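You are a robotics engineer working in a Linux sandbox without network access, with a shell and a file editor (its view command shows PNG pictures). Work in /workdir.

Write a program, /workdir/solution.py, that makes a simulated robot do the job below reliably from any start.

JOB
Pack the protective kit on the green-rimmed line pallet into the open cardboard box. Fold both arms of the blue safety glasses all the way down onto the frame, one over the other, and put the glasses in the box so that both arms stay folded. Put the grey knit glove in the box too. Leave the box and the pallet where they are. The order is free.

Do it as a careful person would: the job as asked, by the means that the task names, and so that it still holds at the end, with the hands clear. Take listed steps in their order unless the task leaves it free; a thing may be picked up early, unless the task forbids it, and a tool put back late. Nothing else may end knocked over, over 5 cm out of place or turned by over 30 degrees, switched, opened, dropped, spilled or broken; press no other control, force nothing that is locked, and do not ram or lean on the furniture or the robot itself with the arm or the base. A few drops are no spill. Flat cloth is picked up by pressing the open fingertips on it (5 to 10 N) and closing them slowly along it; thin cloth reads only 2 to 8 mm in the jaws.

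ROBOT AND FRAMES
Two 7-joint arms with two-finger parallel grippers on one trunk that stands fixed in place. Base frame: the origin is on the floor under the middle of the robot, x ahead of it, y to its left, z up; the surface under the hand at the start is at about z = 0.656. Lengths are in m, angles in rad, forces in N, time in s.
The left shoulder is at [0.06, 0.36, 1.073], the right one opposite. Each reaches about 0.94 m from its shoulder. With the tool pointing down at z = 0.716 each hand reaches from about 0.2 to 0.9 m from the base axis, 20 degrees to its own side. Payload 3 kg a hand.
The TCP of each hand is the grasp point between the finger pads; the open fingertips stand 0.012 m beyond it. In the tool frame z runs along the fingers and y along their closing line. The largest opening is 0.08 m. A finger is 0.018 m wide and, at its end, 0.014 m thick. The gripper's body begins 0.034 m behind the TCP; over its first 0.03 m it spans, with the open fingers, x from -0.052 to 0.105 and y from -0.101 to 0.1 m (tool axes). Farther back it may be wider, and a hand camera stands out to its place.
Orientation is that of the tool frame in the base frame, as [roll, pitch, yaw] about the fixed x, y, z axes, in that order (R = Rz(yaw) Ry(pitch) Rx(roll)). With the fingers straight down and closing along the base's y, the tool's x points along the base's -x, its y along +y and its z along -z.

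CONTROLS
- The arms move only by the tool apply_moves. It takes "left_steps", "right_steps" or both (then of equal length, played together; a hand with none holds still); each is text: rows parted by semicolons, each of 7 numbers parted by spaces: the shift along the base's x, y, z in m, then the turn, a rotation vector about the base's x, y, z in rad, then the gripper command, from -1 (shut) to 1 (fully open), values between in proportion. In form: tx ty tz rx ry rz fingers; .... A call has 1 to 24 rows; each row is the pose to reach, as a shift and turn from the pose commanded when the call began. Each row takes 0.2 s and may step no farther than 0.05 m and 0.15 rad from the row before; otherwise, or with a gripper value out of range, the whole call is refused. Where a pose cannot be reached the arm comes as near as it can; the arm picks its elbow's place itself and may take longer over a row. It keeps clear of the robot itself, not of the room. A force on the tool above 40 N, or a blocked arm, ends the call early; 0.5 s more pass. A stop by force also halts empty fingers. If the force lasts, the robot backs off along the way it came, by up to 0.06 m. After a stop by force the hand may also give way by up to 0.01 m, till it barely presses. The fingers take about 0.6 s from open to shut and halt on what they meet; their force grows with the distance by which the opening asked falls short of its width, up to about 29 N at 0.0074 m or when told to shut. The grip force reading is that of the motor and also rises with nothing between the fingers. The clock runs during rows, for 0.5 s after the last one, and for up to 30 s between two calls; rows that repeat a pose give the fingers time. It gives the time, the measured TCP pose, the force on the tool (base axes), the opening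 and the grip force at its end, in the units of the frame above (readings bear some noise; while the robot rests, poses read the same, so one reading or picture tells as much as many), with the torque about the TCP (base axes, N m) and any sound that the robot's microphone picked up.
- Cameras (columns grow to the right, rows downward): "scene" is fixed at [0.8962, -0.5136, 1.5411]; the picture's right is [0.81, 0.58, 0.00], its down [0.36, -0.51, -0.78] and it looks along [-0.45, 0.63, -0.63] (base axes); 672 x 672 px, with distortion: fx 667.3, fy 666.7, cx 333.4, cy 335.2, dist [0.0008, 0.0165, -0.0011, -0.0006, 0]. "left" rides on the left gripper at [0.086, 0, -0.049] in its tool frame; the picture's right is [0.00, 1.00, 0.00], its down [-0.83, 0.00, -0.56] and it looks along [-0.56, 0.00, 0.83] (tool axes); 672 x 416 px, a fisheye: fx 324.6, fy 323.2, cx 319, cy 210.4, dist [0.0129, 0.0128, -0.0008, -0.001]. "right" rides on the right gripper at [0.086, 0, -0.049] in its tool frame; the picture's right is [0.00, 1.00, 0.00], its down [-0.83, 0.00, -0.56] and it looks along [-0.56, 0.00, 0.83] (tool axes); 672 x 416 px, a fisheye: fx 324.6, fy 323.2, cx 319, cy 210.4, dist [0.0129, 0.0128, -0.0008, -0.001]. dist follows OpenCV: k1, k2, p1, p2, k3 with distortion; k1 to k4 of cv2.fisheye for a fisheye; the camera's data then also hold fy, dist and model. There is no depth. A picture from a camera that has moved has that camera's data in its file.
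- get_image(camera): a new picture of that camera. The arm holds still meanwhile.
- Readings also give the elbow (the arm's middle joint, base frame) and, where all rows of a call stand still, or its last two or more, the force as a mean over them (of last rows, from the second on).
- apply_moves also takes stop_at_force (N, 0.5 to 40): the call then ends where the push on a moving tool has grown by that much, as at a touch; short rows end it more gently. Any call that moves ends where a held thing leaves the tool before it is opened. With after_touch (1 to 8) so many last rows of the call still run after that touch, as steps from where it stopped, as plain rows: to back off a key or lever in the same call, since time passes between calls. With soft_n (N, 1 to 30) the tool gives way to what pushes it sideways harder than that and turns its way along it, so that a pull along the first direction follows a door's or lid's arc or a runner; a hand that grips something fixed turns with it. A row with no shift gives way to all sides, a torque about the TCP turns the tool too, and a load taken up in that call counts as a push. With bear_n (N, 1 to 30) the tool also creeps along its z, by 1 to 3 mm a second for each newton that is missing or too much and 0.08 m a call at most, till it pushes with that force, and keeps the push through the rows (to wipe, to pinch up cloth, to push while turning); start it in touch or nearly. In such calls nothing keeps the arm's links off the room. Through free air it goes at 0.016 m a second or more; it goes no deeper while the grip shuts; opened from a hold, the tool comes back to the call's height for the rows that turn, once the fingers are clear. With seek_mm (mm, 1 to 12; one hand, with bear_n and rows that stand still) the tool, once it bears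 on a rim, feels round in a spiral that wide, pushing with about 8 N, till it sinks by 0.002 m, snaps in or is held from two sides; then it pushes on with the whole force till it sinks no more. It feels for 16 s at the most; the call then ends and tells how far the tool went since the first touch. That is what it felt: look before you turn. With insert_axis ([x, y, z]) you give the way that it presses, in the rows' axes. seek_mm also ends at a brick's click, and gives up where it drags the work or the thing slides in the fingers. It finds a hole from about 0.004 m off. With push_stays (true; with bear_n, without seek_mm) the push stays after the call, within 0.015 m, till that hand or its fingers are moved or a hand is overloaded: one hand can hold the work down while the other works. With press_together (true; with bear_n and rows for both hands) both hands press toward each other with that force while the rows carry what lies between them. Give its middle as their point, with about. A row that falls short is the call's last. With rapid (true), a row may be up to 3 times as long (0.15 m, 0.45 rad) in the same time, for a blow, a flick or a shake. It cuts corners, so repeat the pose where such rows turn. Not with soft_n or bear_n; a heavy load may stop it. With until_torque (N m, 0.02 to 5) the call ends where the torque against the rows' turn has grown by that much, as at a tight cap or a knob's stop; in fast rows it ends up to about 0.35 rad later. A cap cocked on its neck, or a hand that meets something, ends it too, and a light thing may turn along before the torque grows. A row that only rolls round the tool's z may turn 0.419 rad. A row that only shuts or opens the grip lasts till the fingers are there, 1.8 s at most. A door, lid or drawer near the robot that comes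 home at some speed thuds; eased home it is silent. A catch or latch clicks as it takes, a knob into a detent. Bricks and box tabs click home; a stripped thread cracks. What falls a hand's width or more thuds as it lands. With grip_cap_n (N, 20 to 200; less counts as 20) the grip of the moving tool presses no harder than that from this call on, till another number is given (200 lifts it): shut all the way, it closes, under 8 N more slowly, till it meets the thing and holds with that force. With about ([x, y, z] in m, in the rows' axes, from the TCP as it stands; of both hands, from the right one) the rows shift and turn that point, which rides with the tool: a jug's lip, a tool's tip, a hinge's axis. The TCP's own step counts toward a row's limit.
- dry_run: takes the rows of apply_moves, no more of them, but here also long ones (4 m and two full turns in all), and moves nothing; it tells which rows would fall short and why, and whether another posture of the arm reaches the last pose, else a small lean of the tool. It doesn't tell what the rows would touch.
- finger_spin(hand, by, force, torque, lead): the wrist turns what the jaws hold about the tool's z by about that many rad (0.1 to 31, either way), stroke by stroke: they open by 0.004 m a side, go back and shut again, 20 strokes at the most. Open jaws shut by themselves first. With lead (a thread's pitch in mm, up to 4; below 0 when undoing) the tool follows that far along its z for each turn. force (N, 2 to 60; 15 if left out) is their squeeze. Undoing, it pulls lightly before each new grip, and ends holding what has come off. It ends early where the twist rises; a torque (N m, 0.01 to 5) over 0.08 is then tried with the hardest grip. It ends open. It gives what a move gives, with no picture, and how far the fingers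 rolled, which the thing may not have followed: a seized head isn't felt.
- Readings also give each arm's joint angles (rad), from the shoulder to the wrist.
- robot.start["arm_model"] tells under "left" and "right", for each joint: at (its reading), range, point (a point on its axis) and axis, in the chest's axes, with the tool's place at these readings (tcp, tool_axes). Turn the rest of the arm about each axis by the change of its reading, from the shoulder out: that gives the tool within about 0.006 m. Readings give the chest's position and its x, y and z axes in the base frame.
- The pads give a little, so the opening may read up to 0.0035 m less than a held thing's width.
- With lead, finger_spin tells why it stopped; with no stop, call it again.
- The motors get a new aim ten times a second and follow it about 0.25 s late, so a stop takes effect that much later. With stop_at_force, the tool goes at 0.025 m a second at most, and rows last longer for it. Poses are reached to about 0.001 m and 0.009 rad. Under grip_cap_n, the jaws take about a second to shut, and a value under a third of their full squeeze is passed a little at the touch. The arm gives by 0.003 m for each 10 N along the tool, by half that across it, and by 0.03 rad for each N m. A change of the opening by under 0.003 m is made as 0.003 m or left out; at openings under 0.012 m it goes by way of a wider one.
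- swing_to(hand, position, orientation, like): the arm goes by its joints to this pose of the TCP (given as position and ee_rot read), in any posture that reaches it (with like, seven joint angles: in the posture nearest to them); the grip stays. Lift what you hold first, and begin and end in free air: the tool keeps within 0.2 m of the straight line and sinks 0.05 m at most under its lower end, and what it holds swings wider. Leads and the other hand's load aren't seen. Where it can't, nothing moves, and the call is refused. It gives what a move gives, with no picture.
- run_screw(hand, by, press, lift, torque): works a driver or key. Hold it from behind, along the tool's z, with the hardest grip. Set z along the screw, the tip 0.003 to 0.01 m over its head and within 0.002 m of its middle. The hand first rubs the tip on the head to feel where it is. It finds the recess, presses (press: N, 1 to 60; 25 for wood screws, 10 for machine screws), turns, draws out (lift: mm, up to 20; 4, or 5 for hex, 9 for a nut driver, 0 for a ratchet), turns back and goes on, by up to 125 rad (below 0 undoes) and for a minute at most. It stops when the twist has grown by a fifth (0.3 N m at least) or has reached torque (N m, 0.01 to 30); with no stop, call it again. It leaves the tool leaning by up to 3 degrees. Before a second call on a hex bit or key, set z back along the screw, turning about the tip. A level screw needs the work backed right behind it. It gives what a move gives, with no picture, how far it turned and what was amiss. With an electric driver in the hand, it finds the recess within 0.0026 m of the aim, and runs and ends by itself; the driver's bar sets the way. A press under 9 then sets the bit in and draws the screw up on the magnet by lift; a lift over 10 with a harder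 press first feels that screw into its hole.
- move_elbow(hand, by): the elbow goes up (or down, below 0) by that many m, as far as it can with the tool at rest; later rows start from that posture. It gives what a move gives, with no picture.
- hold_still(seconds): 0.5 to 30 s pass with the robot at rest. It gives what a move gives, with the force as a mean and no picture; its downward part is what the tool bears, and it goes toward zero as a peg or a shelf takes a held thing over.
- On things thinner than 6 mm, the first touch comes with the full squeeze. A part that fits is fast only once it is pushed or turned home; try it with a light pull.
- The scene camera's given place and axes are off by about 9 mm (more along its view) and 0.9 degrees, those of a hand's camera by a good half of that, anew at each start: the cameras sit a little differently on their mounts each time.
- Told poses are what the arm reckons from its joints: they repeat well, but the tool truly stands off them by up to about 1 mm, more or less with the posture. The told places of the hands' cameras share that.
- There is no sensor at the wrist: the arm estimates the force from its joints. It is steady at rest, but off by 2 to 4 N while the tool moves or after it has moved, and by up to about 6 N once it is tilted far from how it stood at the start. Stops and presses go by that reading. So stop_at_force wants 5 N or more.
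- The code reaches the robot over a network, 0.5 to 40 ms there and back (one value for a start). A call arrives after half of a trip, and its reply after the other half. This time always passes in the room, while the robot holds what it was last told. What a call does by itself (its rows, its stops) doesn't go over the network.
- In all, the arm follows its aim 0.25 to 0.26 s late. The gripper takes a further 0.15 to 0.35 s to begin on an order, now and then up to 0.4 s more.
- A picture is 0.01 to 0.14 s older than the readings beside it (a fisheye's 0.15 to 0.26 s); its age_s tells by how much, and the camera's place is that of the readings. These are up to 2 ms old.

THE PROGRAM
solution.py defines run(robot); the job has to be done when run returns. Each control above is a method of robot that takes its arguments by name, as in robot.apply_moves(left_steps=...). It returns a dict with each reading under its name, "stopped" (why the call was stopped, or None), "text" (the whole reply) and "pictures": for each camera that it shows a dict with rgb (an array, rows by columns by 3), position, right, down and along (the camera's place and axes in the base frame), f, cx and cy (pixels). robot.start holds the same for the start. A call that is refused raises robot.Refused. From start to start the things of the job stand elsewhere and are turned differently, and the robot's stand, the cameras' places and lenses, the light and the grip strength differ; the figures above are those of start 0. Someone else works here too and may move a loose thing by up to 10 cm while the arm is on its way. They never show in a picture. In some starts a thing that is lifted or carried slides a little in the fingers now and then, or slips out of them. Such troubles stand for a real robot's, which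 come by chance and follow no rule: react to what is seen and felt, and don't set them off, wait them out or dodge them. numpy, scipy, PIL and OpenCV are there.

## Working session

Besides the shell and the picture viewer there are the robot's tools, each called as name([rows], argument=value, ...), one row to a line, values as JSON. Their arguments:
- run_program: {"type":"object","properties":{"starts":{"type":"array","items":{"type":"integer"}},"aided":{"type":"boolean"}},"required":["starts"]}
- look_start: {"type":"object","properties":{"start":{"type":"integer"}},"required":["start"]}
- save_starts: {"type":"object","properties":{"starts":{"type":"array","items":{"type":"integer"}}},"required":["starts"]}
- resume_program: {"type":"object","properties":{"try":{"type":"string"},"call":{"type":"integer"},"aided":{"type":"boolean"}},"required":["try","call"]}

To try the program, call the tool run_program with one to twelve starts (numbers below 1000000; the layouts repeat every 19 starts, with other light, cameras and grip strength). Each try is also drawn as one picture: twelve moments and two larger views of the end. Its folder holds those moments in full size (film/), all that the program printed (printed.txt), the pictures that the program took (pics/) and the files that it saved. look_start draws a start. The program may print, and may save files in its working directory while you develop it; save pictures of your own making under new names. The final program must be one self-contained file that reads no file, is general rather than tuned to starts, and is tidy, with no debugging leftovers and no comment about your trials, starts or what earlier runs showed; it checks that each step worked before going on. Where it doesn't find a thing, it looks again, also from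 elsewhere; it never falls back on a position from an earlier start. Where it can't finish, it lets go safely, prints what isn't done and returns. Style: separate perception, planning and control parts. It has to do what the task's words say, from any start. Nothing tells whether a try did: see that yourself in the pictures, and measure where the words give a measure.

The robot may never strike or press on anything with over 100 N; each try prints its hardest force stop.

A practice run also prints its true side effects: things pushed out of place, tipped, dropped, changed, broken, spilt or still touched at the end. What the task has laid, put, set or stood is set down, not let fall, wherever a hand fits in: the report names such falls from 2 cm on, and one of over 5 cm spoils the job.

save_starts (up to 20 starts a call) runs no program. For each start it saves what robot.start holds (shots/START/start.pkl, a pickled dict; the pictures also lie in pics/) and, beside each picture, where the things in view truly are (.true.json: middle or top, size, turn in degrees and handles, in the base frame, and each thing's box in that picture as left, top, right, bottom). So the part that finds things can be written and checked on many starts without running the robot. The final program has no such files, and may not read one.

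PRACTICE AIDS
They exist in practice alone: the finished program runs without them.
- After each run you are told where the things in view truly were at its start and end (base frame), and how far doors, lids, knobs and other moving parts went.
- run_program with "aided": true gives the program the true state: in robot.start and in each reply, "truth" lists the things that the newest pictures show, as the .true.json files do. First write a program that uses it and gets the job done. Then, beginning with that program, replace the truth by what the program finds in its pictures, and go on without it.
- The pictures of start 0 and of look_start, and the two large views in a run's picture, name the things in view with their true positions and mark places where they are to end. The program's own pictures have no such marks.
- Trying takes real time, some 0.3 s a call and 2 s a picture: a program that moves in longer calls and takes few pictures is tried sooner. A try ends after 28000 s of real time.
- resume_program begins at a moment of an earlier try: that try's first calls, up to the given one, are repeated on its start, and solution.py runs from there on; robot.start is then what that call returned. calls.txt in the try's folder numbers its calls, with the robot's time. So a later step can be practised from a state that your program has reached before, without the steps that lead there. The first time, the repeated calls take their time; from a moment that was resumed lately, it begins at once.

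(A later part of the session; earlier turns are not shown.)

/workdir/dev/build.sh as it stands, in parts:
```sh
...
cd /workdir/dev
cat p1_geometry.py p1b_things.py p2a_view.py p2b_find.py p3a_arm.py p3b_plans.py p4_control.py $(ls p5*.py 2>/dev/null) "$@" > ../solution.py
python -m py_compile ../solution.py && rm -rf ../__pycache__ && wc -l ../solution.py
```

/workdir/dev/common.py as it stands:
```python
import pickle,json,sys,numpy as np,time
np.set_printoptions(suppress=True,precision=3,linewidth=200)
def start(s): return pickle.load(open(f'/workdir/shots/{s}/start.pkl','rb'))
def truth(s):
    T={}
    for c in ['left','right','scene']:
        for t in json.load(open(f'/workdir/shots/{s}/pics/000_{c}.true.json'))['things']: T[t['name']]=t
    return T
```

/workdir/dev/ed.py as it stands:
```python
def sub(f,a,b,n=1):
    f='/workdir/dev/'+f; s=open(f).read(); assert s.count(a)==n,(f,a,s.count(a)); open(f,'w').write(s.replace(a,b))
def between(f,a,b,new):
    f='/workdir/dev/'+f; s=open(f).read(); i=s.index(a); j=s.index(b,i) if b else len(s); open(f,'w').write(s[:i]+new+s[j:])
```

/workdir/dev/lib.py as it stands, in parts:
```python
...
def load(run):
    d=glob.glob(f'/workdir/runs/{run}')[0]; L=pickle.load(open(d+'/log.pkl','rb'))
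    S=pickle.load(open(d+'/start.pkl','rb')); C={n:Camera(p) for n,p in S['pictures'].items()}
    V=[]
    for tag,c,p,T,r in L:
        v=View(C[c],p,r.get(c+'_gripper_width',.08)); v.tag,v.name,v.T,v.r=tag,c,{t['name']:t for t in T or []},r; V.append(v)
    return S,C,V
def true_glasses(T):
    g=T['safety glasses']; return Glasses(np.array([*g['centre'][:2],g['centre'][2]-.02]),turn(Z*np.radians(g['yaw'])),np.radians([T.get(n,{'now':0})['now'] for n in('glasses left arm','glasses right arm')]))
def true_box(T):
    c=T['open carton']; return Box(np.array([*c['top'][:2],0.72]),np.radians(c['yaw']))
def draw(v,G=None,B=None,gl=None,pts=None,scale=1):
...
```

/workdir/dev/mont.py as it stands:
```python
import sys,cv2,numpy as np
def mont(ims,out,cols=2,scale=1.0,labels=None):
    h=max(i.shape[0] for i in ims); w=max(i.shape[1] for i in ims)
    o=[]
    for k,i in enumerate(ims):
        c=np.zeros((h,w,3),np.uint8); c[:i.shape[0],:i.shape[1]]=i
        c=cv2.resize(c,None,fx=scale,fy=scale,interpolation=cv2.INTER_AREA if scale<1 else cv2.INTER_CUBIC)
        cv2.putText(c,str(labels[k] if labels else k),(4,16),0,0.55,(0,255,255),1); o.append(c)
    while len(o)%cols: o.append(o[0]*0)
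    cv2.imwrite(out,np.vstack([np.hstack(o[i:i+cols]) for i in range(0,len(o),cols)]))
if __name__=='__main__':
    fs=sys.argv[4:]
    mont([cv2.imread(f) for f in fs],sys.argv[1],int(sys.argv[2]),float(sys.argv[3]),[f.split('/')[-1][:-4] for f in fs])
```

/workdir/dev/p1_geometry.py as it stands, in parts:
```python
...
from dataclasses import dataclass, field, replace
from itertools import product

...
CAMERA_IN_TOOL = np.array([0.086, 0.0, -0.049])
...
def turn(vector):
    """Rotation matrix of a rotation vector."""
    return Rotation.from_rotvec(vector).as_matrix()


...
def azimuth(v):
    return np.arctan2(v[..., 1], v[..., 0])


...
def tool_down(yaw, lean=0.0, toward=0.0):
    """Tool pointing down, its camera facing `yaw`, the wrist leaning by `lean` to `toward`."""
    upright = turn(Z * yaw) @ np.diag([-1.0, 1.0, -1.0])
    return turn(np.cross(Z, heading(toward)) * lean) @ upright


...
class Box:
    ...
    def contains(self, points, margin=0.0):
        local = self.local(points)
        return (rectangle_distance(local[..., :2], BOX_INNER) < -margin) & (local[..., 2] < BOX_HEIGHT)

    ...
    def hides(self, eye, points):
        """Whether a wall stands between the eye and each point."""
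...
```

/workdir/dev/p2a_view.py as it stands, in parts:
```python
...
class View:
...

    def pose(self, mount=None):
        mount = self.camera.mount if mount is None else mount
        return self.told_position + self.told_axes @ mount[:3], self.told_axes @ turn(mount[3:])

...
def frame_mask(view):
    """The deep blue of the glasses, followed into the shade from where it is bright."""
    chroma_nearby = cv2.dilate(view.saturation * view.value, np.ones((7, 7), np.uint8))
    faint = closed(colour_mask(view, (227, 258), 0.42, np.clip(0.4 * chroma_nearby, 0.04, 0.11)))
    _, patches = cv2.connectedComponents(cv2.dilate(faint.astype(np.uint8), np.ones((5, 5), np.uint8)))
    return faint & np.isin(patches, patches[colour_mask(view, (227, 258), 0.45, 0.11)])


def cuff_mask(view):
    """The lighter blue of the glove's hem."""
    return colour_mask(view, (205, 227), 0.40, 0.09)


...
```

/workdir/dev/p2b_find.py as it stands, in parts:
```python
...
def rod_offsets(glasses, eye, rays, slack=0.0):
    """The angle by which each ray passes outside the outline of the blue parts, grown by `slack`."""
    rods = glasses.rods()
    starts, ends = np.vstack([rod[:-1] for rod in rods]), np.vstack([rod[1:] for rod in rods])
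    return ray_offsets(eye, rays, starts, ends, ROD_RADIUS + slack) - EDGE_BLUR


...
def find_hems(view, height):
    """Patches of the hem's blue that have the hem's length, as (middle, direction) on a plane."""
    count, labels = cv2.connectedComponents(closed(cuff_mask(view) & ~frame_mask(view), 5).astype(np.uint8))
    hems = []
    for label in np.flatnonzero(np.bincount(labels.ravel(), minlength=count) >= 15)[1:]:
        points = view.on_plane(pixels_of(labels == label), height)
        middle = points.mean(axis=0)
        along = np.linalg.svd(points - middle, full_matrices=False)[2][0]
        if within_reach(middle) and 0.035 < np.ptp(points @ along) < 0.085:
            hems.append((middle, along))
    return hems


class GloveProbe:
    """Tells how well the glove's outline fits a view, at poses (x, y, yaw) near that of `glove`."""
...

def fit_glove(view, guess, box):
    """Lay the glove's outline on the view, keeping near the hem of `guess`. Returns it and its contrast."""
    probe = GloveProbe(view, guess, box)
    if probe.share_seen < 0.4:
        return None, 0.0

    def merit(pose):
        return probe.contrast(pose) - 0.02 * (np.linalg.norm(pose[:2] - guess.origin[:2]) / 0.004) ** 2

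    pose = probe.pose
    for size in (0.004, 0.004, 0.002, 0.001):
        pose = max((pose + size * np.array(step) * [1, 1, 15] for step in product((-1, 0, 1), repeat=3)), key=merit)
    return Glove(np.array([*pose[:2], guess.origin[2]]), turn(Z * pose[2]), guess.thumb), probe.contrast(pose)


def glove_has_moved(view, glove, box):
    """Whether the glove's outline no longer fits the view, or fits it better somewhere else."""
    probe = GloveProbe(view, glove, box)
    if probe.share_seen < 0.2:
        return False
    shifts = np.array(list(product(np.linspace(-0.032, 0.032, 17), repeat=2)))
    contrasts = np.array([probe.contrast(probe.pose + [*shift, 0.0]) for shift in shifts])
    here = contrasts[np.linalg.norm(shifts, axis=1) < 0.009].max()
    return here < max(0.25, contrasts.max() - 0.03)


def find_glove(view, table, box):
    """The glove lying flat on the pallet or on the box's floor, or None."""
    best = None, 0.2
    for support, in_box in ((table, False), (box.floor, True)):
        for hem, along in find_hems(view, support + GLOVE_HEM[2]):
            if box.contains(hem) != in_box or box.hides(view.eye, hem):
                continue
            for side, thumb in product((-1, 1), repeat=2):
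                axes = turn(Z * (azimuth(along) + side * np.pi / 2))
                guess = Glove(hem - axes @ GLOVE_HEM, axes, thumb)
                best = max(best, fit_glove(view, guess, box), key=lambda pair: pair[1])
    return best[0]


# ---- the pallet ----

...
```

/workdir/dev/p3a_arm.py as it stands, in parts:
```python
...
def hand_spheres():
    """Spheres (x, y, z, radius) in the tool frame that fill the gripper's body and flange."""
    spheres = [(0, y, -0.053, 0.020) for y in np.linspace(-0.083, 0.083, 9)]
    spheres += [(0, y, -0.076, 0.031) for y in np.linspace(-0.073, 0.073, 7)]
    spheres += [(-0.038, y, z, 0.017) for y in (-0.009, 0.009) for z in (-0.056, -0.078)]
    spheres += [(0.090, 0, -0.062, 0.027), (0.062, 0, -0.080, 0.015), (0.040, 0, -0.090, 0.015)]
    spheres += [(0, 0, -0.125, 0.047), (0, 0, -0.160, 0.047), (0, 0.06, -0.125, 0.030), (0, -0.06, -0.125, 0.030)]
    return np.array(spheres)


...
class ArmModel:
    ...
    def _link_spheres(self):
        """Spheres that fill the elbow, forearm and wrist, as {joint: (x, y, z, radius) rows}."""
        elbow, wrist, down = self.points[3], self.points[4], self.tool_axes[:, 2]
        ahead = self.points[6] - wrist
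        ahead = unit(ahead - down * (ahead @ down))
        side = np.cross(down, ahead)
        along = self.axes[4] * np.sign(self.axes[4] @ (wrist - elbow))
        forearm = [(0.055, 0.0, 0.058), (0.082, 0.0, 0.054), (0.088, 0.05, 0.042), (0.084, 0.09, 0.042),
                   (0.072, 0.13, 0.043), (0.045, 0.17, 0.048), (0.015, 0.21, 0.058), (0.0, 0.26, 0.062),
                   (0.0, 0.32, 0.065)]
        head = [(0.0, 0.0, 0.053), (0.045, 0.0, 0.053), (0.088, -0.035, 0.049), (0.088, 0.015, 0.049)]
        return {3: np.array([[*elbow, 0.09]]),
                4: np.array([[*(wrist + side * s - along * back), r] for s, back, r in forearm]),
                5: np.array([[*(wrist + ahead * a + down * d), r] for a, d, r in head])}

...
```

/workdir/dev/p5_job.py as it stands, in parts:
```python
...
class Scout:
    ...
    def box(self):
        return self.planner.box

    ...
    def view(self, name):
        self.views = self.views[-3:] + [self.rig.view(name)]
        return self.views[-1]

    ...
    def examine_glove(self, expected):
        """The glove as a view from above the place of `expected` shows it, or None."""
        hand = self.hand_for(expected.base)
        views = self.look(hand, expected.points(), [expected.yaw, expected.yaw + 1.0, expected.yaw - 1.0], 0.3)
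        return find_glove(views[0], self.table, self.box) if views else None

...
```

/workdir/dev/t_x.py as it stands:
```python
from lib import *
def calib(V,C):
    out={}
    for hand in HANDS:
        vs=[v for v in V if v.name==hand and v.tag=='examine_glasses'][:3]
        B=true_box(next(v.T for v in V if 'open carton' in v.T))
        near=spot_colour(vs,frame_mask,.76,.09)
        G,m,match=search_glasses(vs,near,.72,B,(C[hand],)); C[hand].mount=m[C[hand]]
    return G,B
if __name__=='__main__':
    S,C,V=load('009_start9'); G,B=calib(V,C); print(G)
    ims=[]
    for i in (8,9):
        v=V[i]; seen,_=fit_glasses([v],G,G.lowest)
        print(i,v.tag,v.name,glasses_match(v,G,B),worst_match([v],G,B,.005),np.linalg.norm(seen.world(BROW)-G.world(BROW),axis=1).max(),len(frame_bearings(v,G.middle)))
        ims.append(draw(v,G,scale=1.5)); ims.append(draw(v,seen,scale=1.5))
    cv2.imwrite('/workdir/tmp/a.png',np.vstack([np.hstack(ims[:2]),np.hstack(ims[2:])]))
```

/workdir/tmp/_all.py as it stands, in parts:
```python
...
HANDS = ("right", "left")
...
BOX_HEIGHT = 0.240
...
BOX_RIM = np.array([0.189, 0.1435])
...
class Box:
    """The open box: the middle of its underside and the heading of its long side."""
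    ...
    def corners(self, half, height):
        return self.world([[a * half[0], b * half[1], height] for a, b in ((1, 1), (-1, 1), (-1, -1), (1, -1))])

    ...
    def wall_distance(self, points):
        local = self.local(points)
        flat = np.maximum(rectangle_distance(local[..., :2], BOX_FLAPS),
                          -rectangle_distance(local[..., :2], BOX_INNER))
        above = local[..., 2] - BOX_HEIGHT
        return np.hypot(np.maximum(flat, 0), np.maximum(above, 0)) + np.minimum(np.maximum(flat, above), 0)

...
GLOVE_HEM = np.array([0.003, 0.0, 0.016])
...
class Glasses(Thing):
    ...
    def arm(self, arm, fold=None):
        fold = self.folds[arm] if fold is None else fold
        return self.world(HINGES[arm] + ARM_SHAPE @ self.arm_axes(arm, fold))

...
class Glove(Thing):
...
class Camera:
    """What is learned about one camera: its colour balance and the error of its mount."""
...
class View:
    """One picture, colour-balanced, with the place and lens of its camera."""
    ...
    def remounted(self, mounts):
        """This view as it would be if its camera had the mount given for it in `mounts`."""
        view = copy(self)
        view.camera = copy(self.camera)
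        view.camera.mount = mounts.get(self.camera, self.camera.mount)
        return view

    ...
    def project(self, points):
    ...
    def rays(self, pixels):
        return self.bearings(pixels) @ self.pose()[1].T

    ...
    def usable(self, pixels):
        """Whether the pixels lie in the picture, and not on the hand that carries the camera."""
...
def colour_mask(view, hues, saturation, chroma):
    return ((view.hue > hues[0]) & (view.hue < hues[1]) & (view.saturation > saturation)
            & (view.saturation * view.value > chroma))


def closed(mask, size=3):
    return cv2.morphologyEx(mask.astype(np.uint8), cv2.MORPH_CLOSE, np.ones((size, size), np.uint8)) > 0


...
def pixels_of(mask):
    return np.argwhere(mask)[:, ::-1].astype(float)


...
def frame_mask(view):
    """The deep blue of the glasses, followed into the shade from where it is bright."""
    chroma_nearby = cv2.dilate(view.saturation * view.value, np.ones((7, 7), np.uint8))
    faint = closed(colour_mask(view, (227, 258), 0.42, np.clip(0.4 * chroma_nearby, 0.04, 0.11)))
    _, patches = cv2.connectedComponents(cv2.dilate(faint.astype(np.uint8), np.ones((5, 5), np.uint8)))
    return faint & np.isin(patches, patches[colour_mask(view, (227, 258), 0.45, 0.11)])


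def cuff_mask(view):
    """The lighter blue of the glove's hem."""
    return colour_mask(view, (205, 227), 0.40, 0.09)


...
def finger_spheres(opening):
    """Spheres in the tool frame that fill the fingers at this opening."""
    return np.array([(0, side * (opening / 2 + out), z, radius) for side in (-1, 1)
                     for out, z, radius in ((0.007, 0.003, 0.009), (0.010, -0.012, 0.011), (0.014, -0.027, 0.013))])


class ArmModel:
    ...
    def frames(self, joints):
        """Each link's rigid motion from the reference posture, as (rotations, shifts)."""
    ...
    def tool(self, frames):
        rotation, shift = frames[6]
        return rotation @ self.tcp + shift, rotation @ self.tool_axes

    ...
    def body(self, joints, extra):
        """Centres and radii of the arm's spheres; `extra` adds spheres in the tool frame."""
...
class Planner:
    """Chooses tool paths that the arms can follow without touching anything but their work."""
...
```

```bash
cd /workdir/dev; cat > t_y.py <<'E'
from lib import *
s,P=pickle.load(open('/workdir/runs/011_start2/x.pkl','rb'))
S=pickle.load(open('/workdir/runs/010_start2/start.pkl','rb'))
pl=Planner(S); arm=pl.arms['right']; B=Box(np.array([.51,.193,.72]),np.radians(8))
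q=np.array([s['right_joint angles']])
c,r=arm.body(q,finger_spheres(.04)); d=B.wall_distance(c[0])-r
print(arm.tool(arm.frames(q))[0]); print(np.column_stack([c[0],r,d])[:14])
ims=[]
for p in P:
    v=View(Camera(p),p); im=draw(v,B=B,scale=2)
    for cc,rr in zip(c[0][:14],r[:14]):
        x,y=v.project(cc)*2; cv2.circle(im,(int(x),int(y)),int(2*rr/np.linalg.norm(cc-v.eye)*v.matrix[0,0]),(0,255,0),1)
    ims.append(im)
cv2.imwrite('/workdir/tmp/a.png',np.vstack([ims[0][200:1000],ims[1]]))
E
python t_y.py
```

```text
[[0.456 0.208 0.783]]
[[ 0.233 -0.111  1.196  0.09   0.191]
 [ 0.471  0.142  1.005  0.058  0.044]
 [ 0.494  0.128  1.006  0.054  0.033]
 [ 0.478  0.094  1.039  0.042  0.048]
 [ 0.458  0.071  1.066  0.042  0.066]
 [ 0.431  0.053  1.092  0.043  0.089]
 [ 0.392  0.042  1.117  0.048  0.109]
 [ 0.35   0.033  1.143  0.058  0.125]
 [ 0.316  0.01   1.175  0.062  0.154]
 [ 0.291 -0.027  1.215  0.065  0.195]
 [ 0.425  0.172  1.003  0.053  0.05 ]
 [ 0.449  0.209  0.995  0.053  0.064]
 [ 0.474  0.251  1.021  0.049  0.047]
 [ 0.47   0.242  0.972  0.049  0.034]]
```

View /workdir/tmp/a.png

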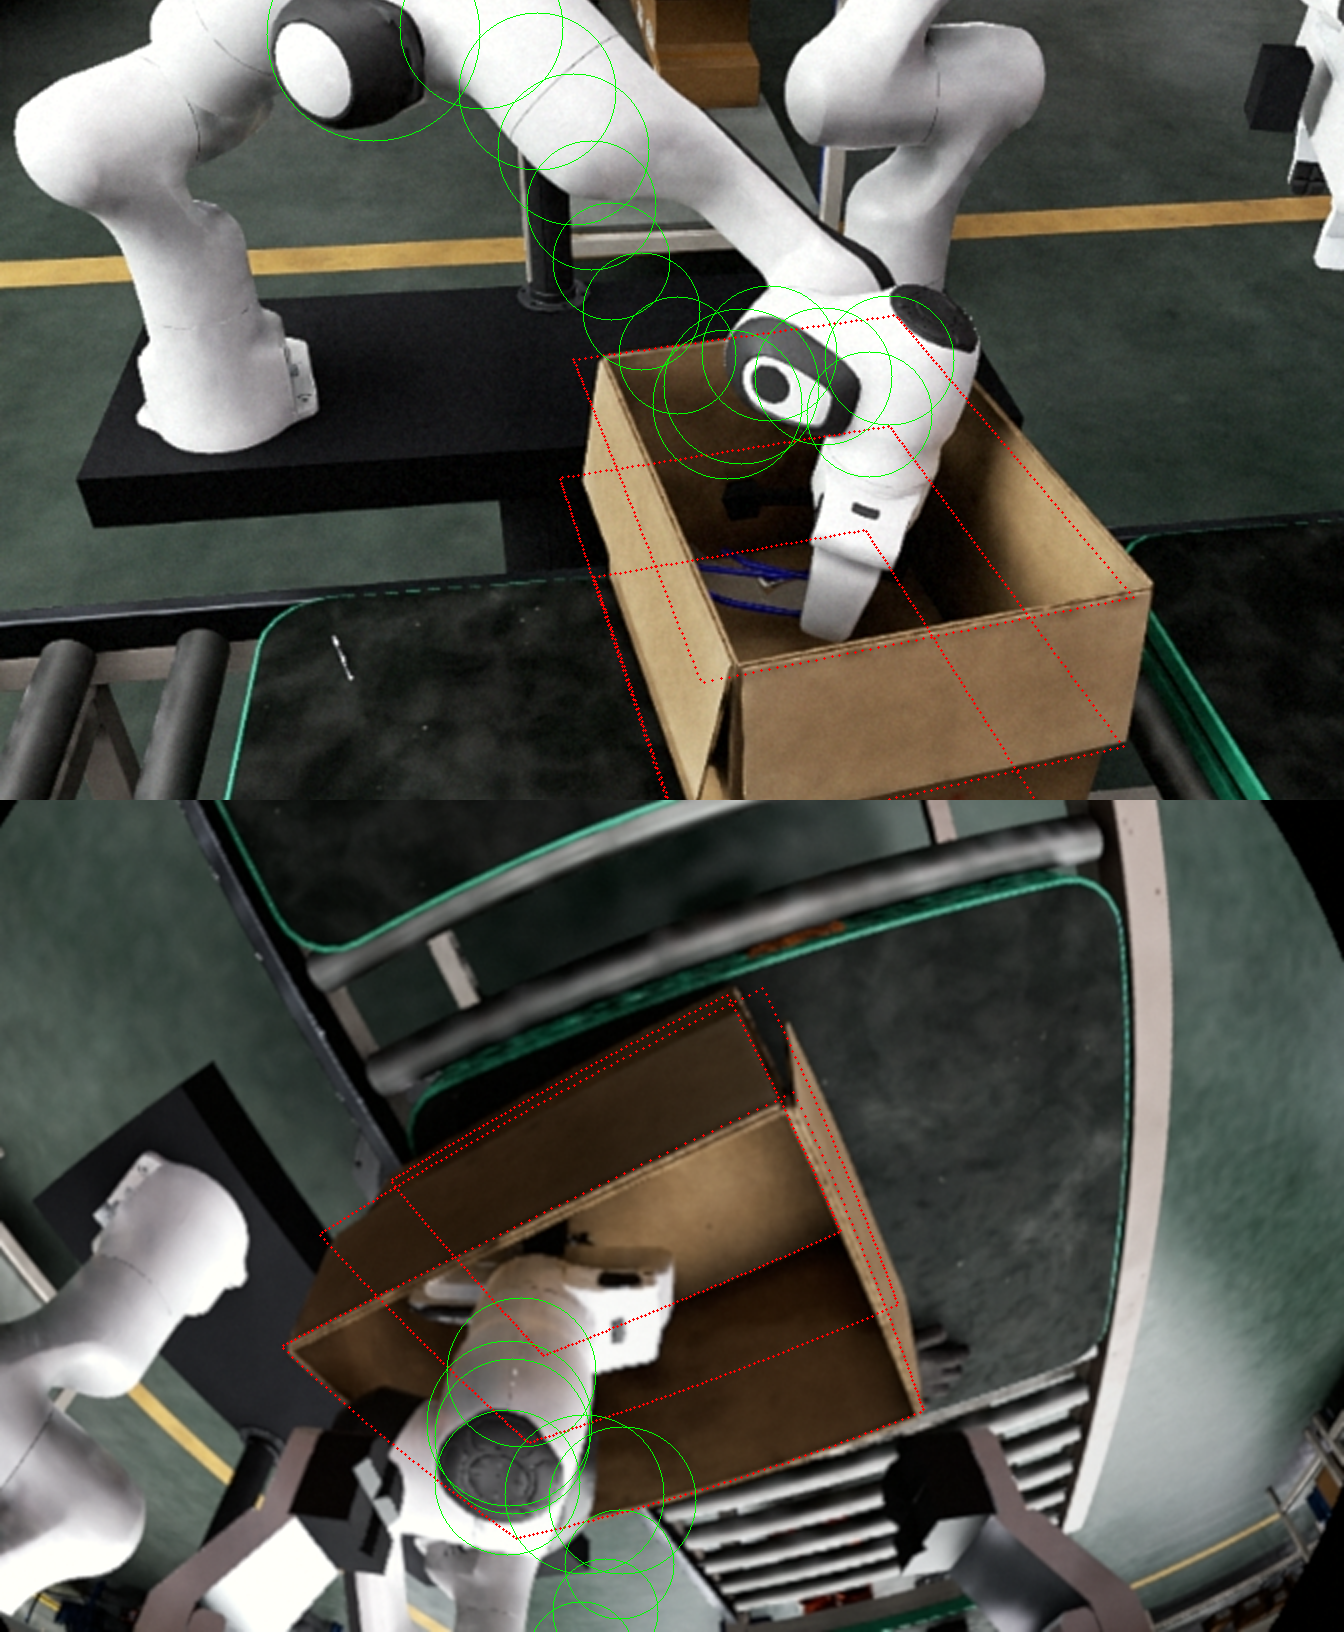

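```bash
cd /workdir/dev; sed -i 's/side = np.cross(down, ahead)/side = np.cross(ahead, down)/' p3a_arm.py; cat > t_y.py <<'E'
from lib import *
s,P=pickle.load(open('/workdir/runs/011_start2/x.pkl','rb'))
S=pickle.load(open('/workdir/runs/010_start2/start.pkl','rb'))
pl=Planner(S); arm=pl.arms['right']; B=Box(np.array([.51,.193,.72]),np.radians(8))
q=np.array([s['right_joint angles']])
c,r=arm.body(q,finger_spheres(.04)); d=B.wall_distance(c[0])-r
print(d[:14])
def spheres(im,v,c,r,k):
    for cc,rr in zip(c,r):
        x,y=v.project(cc)*k; cv2.circle(im,(int(x),int(y)),int(k*rr/np.linalg.norm(cc-v.eye)*v.matrix[0,0]),(0,255,0),1)
p=P[0]; v=View(Camera(p),p)
px=np.array([[600,357],[735,667],[1150,588]])/2+[0,100]
cor=B.corners(BOX_RIM,BOX_HEIGHT)[[2,3,0]]
v.camera.mount=least_squares(lambda m:np.r_[(v.remounted({v.camera:m}).project(cor)-px).ravel(),m/.01],np.zeros(6)).x
im=draw(v,B=B,scale=2); spheres(im,v,c[0],r,2)
p=S['pictures']['scene']; v2=View(v.camera,p); im2=draw(v2,scale=2)
for h in HANDS:
    c,r=pl.arms[h].body(np.array([S[h+'_joint angles']]),finger_spheres(.08)); spheres(im2,v2,c[0],r,2)
cv2.imwrite('/workdir/tmp/a.png',np.vstack([im[150:900],im2[:650]]))
E
python t_y.py
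```

```text
[ 0.191  0.008 -0.003  0.031  0.058  0.084  0.106  0.124  0.154  0.195  0.05   0.064  0.047  0.034]
```

View /workdir/tmp/a.png

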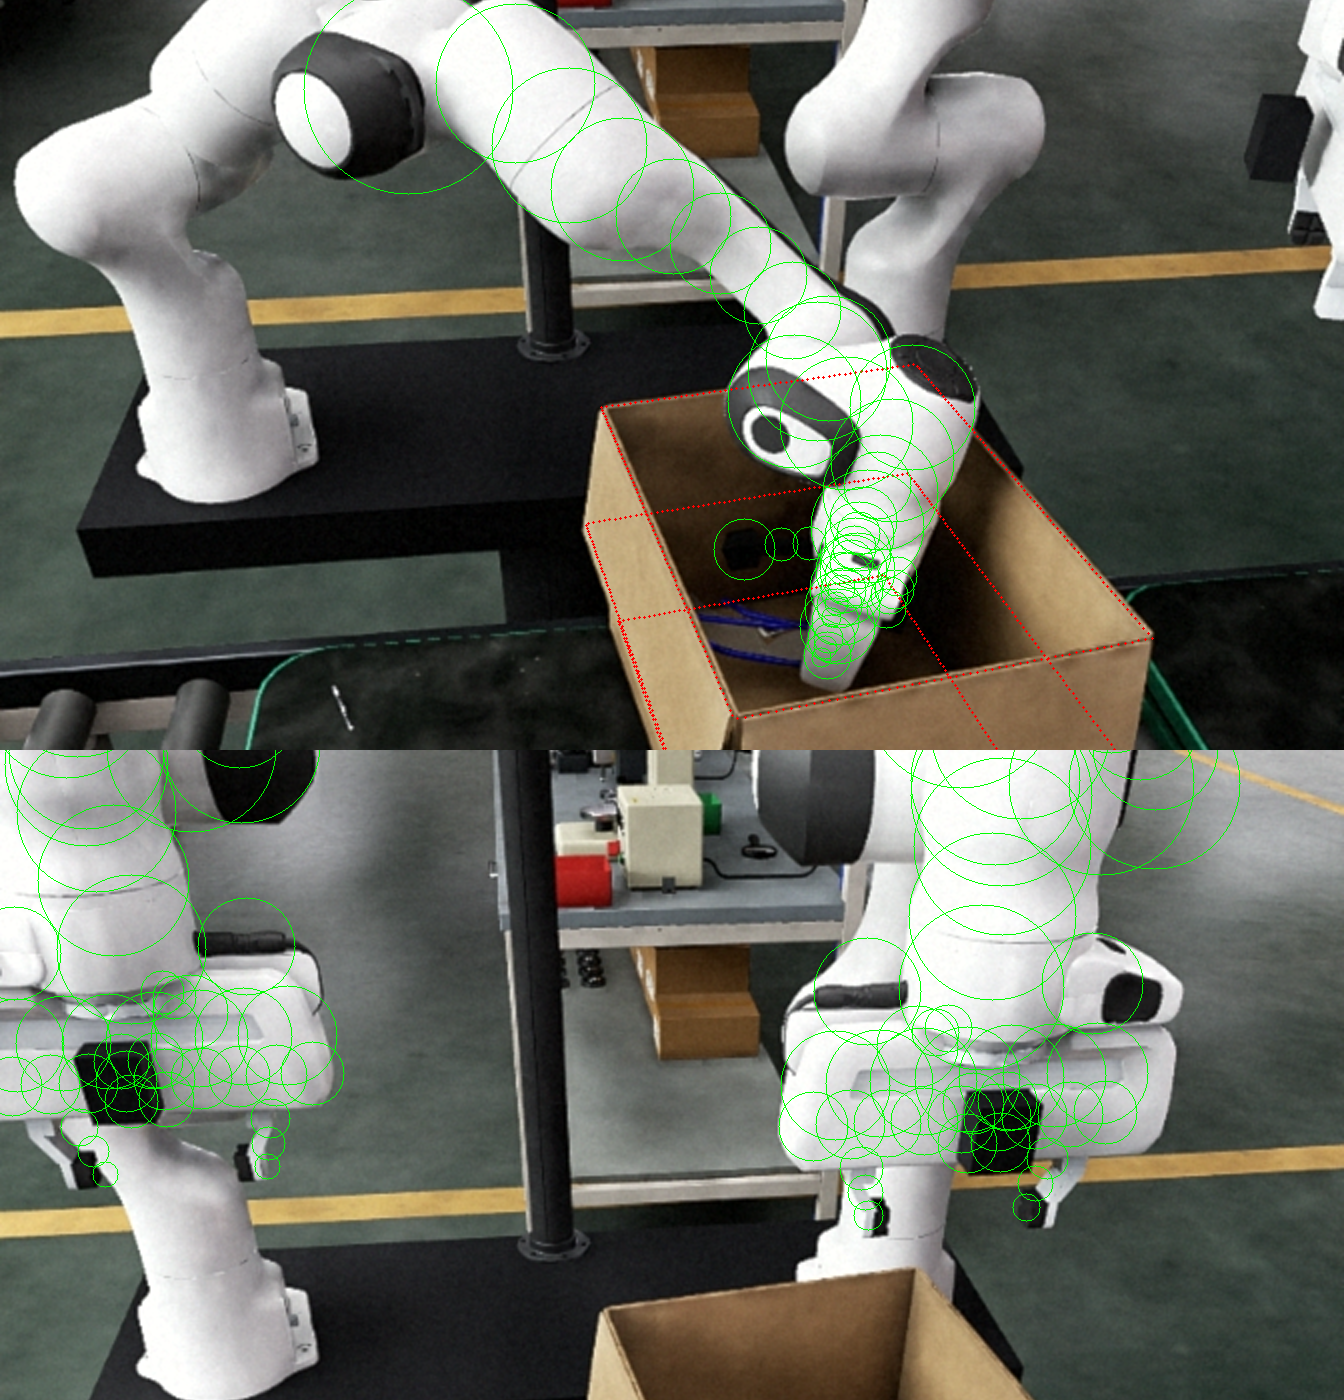

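```bash
cd /workdir/dev; python - <<'E'
from ed import *
sub('p3a_arm.py','side = np.cross(ahead, down)','side = np.cross(down, ahead) * np.sign(self.shoulder[1])      # the arms are mirror images')
sub('p3a_arm.py','(0, 0.06, -0.125, 0.030), (0, -0.06, -0.125, 0.030)','(0, 0.07, -0.125, 0.030), (0, -0.07, -0.125, 0.030)')
E
cat t_plan.py; cat > t_y.py <<'E'
from lib import *
S,C,V=load('010_start9'); 
ims=[]
for i,v in enumerate(V):
    if v.tag=='examine_glove' or (i>=32 and i<=40): print(i,v.tag,v.name,end='; ')
for i in (32,33,35,36): 
    v=V[i]; im=draw(v); im[cuff_mask(v)]=(255,255,0); ims.append(im[:416])
mont(ims,'/workdir/tmp/a.png',2,1.2)
E
python t_y.py
```

```text
from lib import *
def sc(p): return '  --' if p is None else '%s%3.0f'%(p.hand[0],p.score*1000)
ims=[]
def px(p): return np.rint(np.column_stack([(0.55-p[:,1])*320,(1.05-p[:,0])*320])).astype(np.int32)
def dG(im,G,col): cv2.polylines(im,[px(G.world(BROW))],False,col,2); cv2.polylines(im,[px(G.world(LENS_EDGES[:12]))],False,col,1); cv2.circle(im,tuple(px(G.world(HINGES))[0]),3,(0,0,255),-1)
def dg(im,gl,col): cv2.polylines(im,[px(gl.world(gl.outline()))],True,col,1)
class Bare:
    def room_at(s,p): return np.minimum(-rectangle_distance(p[...,:2]-[.6,0.06],np.array([.31,.39])),np.linalg.norm(p[...,:2]-[.375,-.19],axis=-1)-.03)
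for s in (map(int,sys.argv[1:]) if sys.argv[1:] else range(19)):
    d=start(s); T=truth(s); P=Planner(d); P.box=B=true_box(T); G=true_glasses(T)
    gl=Glove(np.r_[np.array(T['knit glove']['centre'][:2])+[-.0755,.0555],.72],turn(Z*np.radians(-38.5)))
    im=np.full((290,310,3),60,np.uint8); cv2.polylines(im,[px(B.corners(BOX_FLAPS,0)),px(B.corners(BOX_INNER,0))],True,(80,160,220),1); dG(im,G,(255,100,50)); dg(im,gl,(200,200,200))
    t0=time.time(); line=f'{s:2d}'; oth=gl.points()
    if not P.glasses_workable(G,oth):
        F=replace(G,folds=np.full(2,FOLD_STOP))
        r=P.make_room(G,[arm_hold(G,a) for a in(0,1)],frame_hold(F),Bare(),oth,lambda g:P.glasses_workable(g,oth))
        line+=' SHIFT '+(sc(r[1])+sc(r[2]) if r else 'FAIL')
        if r: G=r[0].moved(G,r[3]); dG(im,G,(0,255,255))
    line+=' fold '+sc(P.fold(G,0,oth))+sc(P.fold(G.with_folded(0),1,oth)); F=replace(G,folds=np.full(2,FOLD_STOP)); t1=time.time()
    H=frame_hold(F); r=P.pack(H,oth,wrist_hold(gl)); line+=' | glasses '+(sc(r[0])+sc(r[1]) if r else 'FAIL'); t2=time.time()
    if r: F=H.moved(F,r[2]); dG(im,F,(0,255,0))
    oth=F.points(); r=P.pack(wrist_hold(gl),oth); line+=' | glove '+(sc(r[0])+sc(r[1]) if r else ' none')
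    for k in range(1):
      if r is None or r[1].score<-.03:
        m=P.make_room(gl,[wrist_hold(gl),finger_hold(gl)],wrist_hold(gl),Bare(),oth,lambda g:P.pack(wrist_hold(g),oth) is not None)
        line+=' SHIFT '+(('f' if m[0].carry_lift<.03 else 'w')+sc(m[1])+sc(m[2]) if m else 'FAIL')
        if not m: break
        gl=m[0].moved(gl,m[3]); dg(im,gl,(0,255,255)); r=P.pack(wrist_hold(gl),oth); line+=' then '+(sc(r[0])+sc(r[1]) if r else ' none')
    if r: dg(im,wrist_hold(gl).moved(gl,r[2]),(0,255,0))
    print(line,'t %.1f %.1f %.1f'%(t1-t0,t2-t1,time.time()-t2)); ims.append(im)
mont(ims,'tmp/lay.png',5)
7 examine_glove right; 28 examine_glove right; 32 examine_glove right; 33 examine_glove right; 34 track_glove scene; 35 track_glove right; 36 track_glove right; 37 track_glove right; 38 track_glove left; 39 track_glove left; 40 track_glove left; 
```

View /workdir/tmp/a.png

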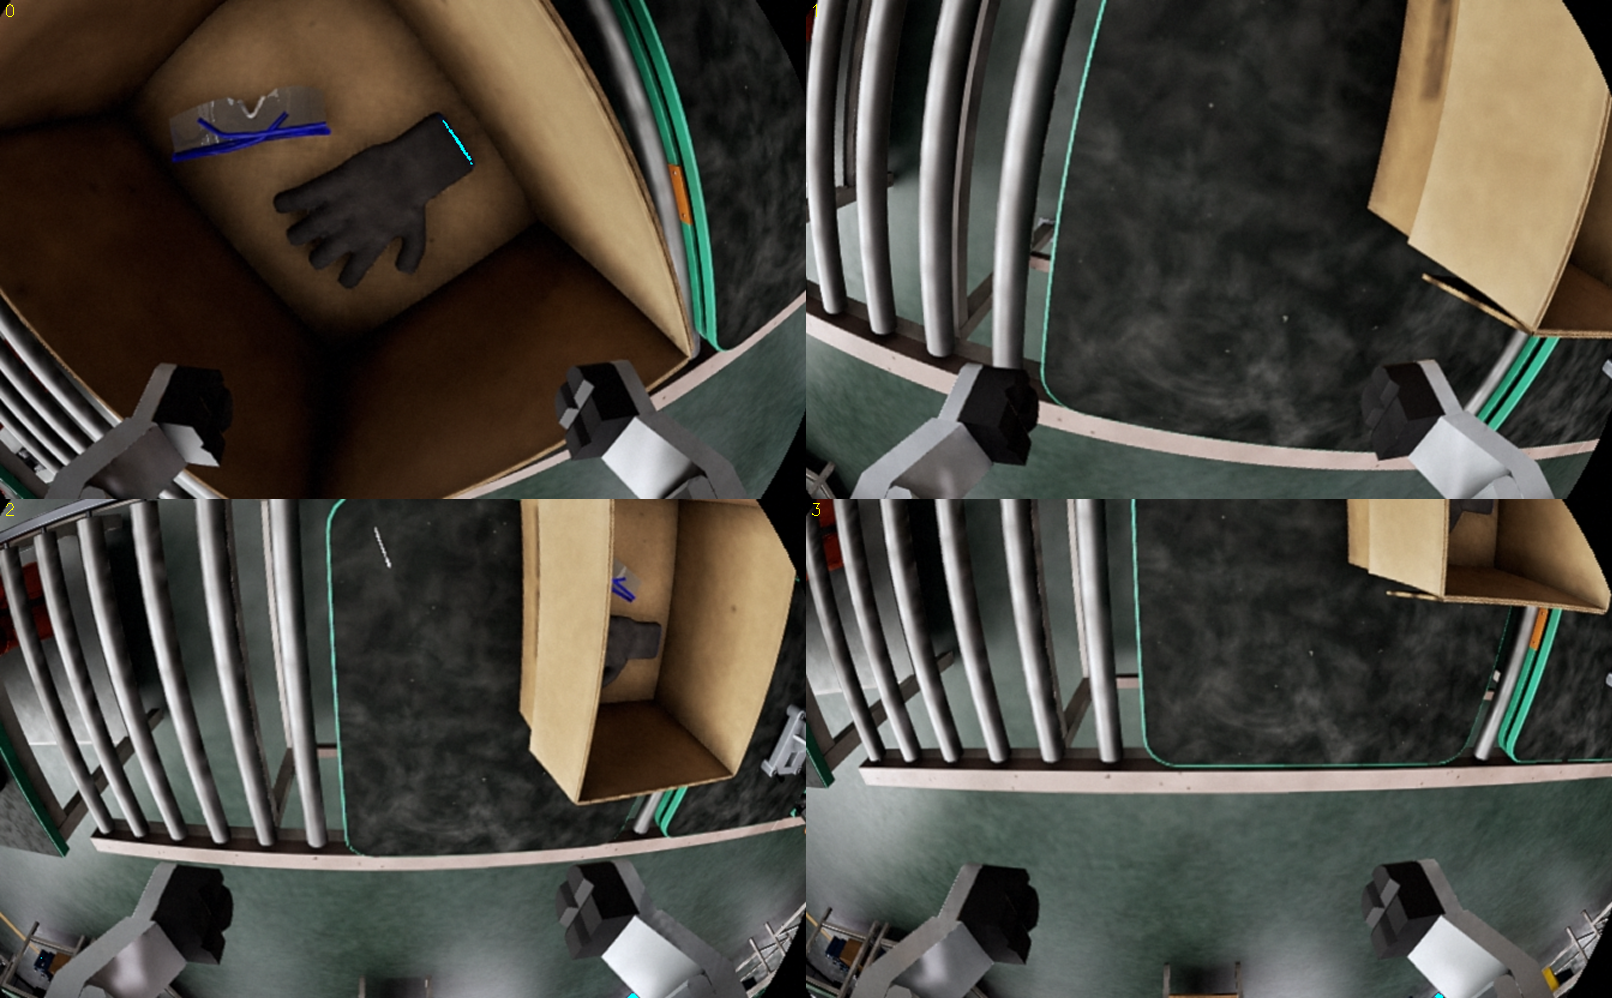

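```bash
cd /workdir/dev; cat > t_y.py <<'E'
from t_x import *
S,C,V=load('010_start9'); G,B=calib(V,C)
v=V[32]; B=true_box(v.T)
print(find_hems(v,B.floor+.016))
m=closed(cuff_mask(v) & ~frame_mask(v), 5); n,l,st,_=cv2.connectedComponentsWithStats(m.astype(np.uint8)); print(st)
print(frame_mask(v)[95:140,365:400].sum(), cuff_mask(v)[95:140,365:400].sum())
for y in (108,118,128): 
    x=np.flatnonzero(cuff_mask(v)[y])[0]; print(v.hue[y,x-2:x+5].round(),v.saturation[y,x-2:x+5].round(2),v.value[y,x-2:x+5].round(2))
E
python t_y.py
```

```text
[]
[[     0      0    672    416 279469]
 [   369    100      5      7     13]
 [   374    108     18     26     70]]
68 91
[233. 227. 222. 225. 227. 239. 335.] [0.36 0.51 0.62 0.62 0.6  0.4  0.18] [0.12 0.15 0.17 0.18 0.16 0.12 0.12]
[256. 234. 227. 222. 221. 226. 234.] [0.25 0.41 0.52 0.59 0.64 0.58 0.39] [0.1  0.13 0.18 0.21 0.2  0.18 0.14]
[232. 226. 221. 222. 221. 230. 265.] [0.33 0.46 0.56 0.6  0.64 0.5  0.22] [0.12 0.15 0.18 0.2  0.18 0.15 0.12]
```

```bash
cd /workdir/dev; cat > t_y.py <<'E'
from lib import *
def core_hue(v):
    w=(v.saturation*v.value)**4*((v.hue>195)&(v.hue<265))+1e-12
    return cv2.GaussianBlur(w*v.hue,(0,0),2)/cv2.GaussianBlur(w,(0,0),2)
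for run in sorted(glob.glob('/workdir/runs/0[01][09]_*')):
    S,C,V=load(run.split('/')[-1]); R={}
    for v in V[:60]:
        H=core_hue(v); blue=colour_mask(v,(205,258),.42,.09)
        px=pixels_of(blue); px=px[v.usable(px)]; rays=v.rays(px); h=H[px[:,1].astype(int),px[:,0].astype(int)]
        def near(p,r): return np.linalg.norm(np.cross(rays,np.array(p)-v.eye),axis=1)<r
        if 'safety glasses' not in v.T or 'knit glove' not in v.T or v.name=='scene': continue
        G=true_glasses(v.T); g=rod_offsets(G,v.eye,rays,.012)<0; k=near(v.T['knit glove']['centre'],.11)&~(rod_offsets(G,v.eye,rays,.025)<0)
        for n,m,p in(('frame',g,G.origin),('hem',k,v.T['knit glove']['centre'])):
            if m.sum()>20: R.setdefault((n,v.name[0],'box' if p[1]>0 else 'pal'),[]).append(np.percentile(h[m],[5,50,95]))
    print(run[-10:],' '.join('%s/%s/%s %.0f-%.0f'%(*k,np.array(x)[:,0].min(),np.array(x)[:,2].max()) for k,x in sorted(R.items())))
E
python t_y.py
```

```text
009_start1 frame/l/box 238-247 frame/l/pal 233-241 frame/r/box 240-253 frame/r/pal 230-239 hem/l/pal 219-224 hem/r/pal 216-224
009_start9 frame/l/pal 232-241 frame/r/pal 234-240 hem/l/pal 221-223 hem/r/pal 221-224
010_start2 frame/l/pal 221-240 frame/r/box 238-240 frame/r/pal 236-239 hem/l/box 222-225 hem/l/pal 221-224 hem/r/box 224-226 hem/r/pal 220-223
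010_start3 frame/l/box 237-244 frame/l/pal 221-240 frame/r/box 240-244 frame/r/pal 222-240 hem/l/box 220-221 hem/l/pal 220-222 hem/r/pal 220-222
010_start5 frame/l/box 239-251 frame/l/pal 222-240 frame/r/box 239-246 frame/r/pal 221-240 hem/l/pal 219-222 hem/r/box 219-222 hem/r/pal 218-222
010_start9 frame/l/box 240-249 frame/l/pal 231-240 frame/r/box 238-247 frame/r/pal 236-240 hem/l/box 226-227 hem/l/pal 221-222 hem/r/box 223-226 hem/r/pal 220-226
```

```bash
cd /workdir/dev; python - <<'E'
from ed import *
sub('p1_geometry.py','from itertools import product','from functools import cached_property\nfrom itertools import product')
sub('p2a_view.py','''    def pose(self, mount=None):''','''    @cached_property
    def blue_hue(self):
        """For each pixel, the hue of the purest blue near it, which blurred edges do not sway."""
        weight = (self.saturation * self.value) ** 4 * ((self.hue > 195) & (self.hue < 265)) + 1e-12
        return cv2.GaussianBlur(weight * self.hue, (0, 0), 2) / cv2.GaussianBlur(weight, (0, 0), 2)

    def pose(self, mount=None):''')
sub('p2a_view.py','''faint = closed(colour_mask(view, (227, 258), 0.42, np.clip(0.4 * chroma_nearby, 0.04, 0.11)))''','''faint = closed(colour_mask(view, (227, 258), 0.42, np.clip(0.4 * chroma_nearby, 0.04, 0.11)) & (view.blue_hue > 229))''')
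sub('p2a_view.py','return colour_mask(view, (205, 227), 0.40, 0.09)','return colour_mask(view, (205, 240), 0.38, 0.06) & (view.blue_hue < 229)')
sub('p2b_find.py','closed(cuff_mask(view) & ~frame_mask(view), 5)','closed(cuff_mask(view), 5)')
between('p2b_find.py','def fit_glove(','def glove_has_moved','''def fit_glove(view, guess, box, spread):
    """Lay the glove's outline on the view, about within `spread` of `guess`. Returns it and its contrast."""
    probe = GloveProbe(view, guess, box)
    if probe.share_seen < 0.4:
        return None, 0.0

    def merit(pose):
        return probe.contrast(pose) - 0.02 * (np.linalg.norm(pose[:2] - guess.origin[:2]) / spread) ** 2

    pose = probe.pose
    for size in (spread, 0.004, 0.004, 0.002, 0.001):
        pose = max((pose + size * np.array(step) * [1, 1, 15] for step in product((-1, 0, 1), repeat=3)), key=merit)
    return Glove(np.array([*pose[:2], guess.origin[2]]), turn(Z * pose[2]), guess.thumb), probe.contrast(pose)


''')
between('p2b_find.py','def find_glove(','# ---- the pallet','''def find_glove(view, table, box, expected=None):
    """The glove lying flat on the pallet or on the box's floor, or None.

    It is looked for at each patch of the hem's colour and, failing that, where it is `expected`.
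    """
    fits = [(None, 0.2)]
    for support, in_box in ((table, False), (box.floor, True)):
        for hem, along in find_hems(view, support + GLOVE_HEM[2]):
            if box.contains(hem) == in_box and not box.hides(view.eye, hem):
                for side, thumb in product((-1, 1), repeat=2):
                    axes = turn(Z * (azimuth(along) + side * np.pi / 2))
                    fits.append(fit_glove(view, Glove(hem - axes @ GLOVE_HEM, axes, thumb), box, 0.004))
    if expected is not None:
        glove, contrast = fit_glove(view, expected, box, 0.01)
        fits.append((glove, contrast - 0.15))
    return max(fits, key=lambda fit: fit[1])[0]


''')
sub('p5_job.py','find_glove(views[0], self.table, self.box) if','find_glove(views[0], self.table, self.box, expected) if')
sub('p5_job.py','[expected.yaw, expected.yaw + 1.0, expected.yaw - 1.0], 0.3)','expected.yaw + np.array([2.0, np.pi, -2.0]), 0.3)')
E
python - <<'E'
from lib import *
print(tool_down(0)@CAMERA_IN_TOOL, tool_down(0)@np.array([-.56,0,.83]))
E
```

```text
[-0.086  0.     0.049] [ 0.56  0.   -0.83]
```

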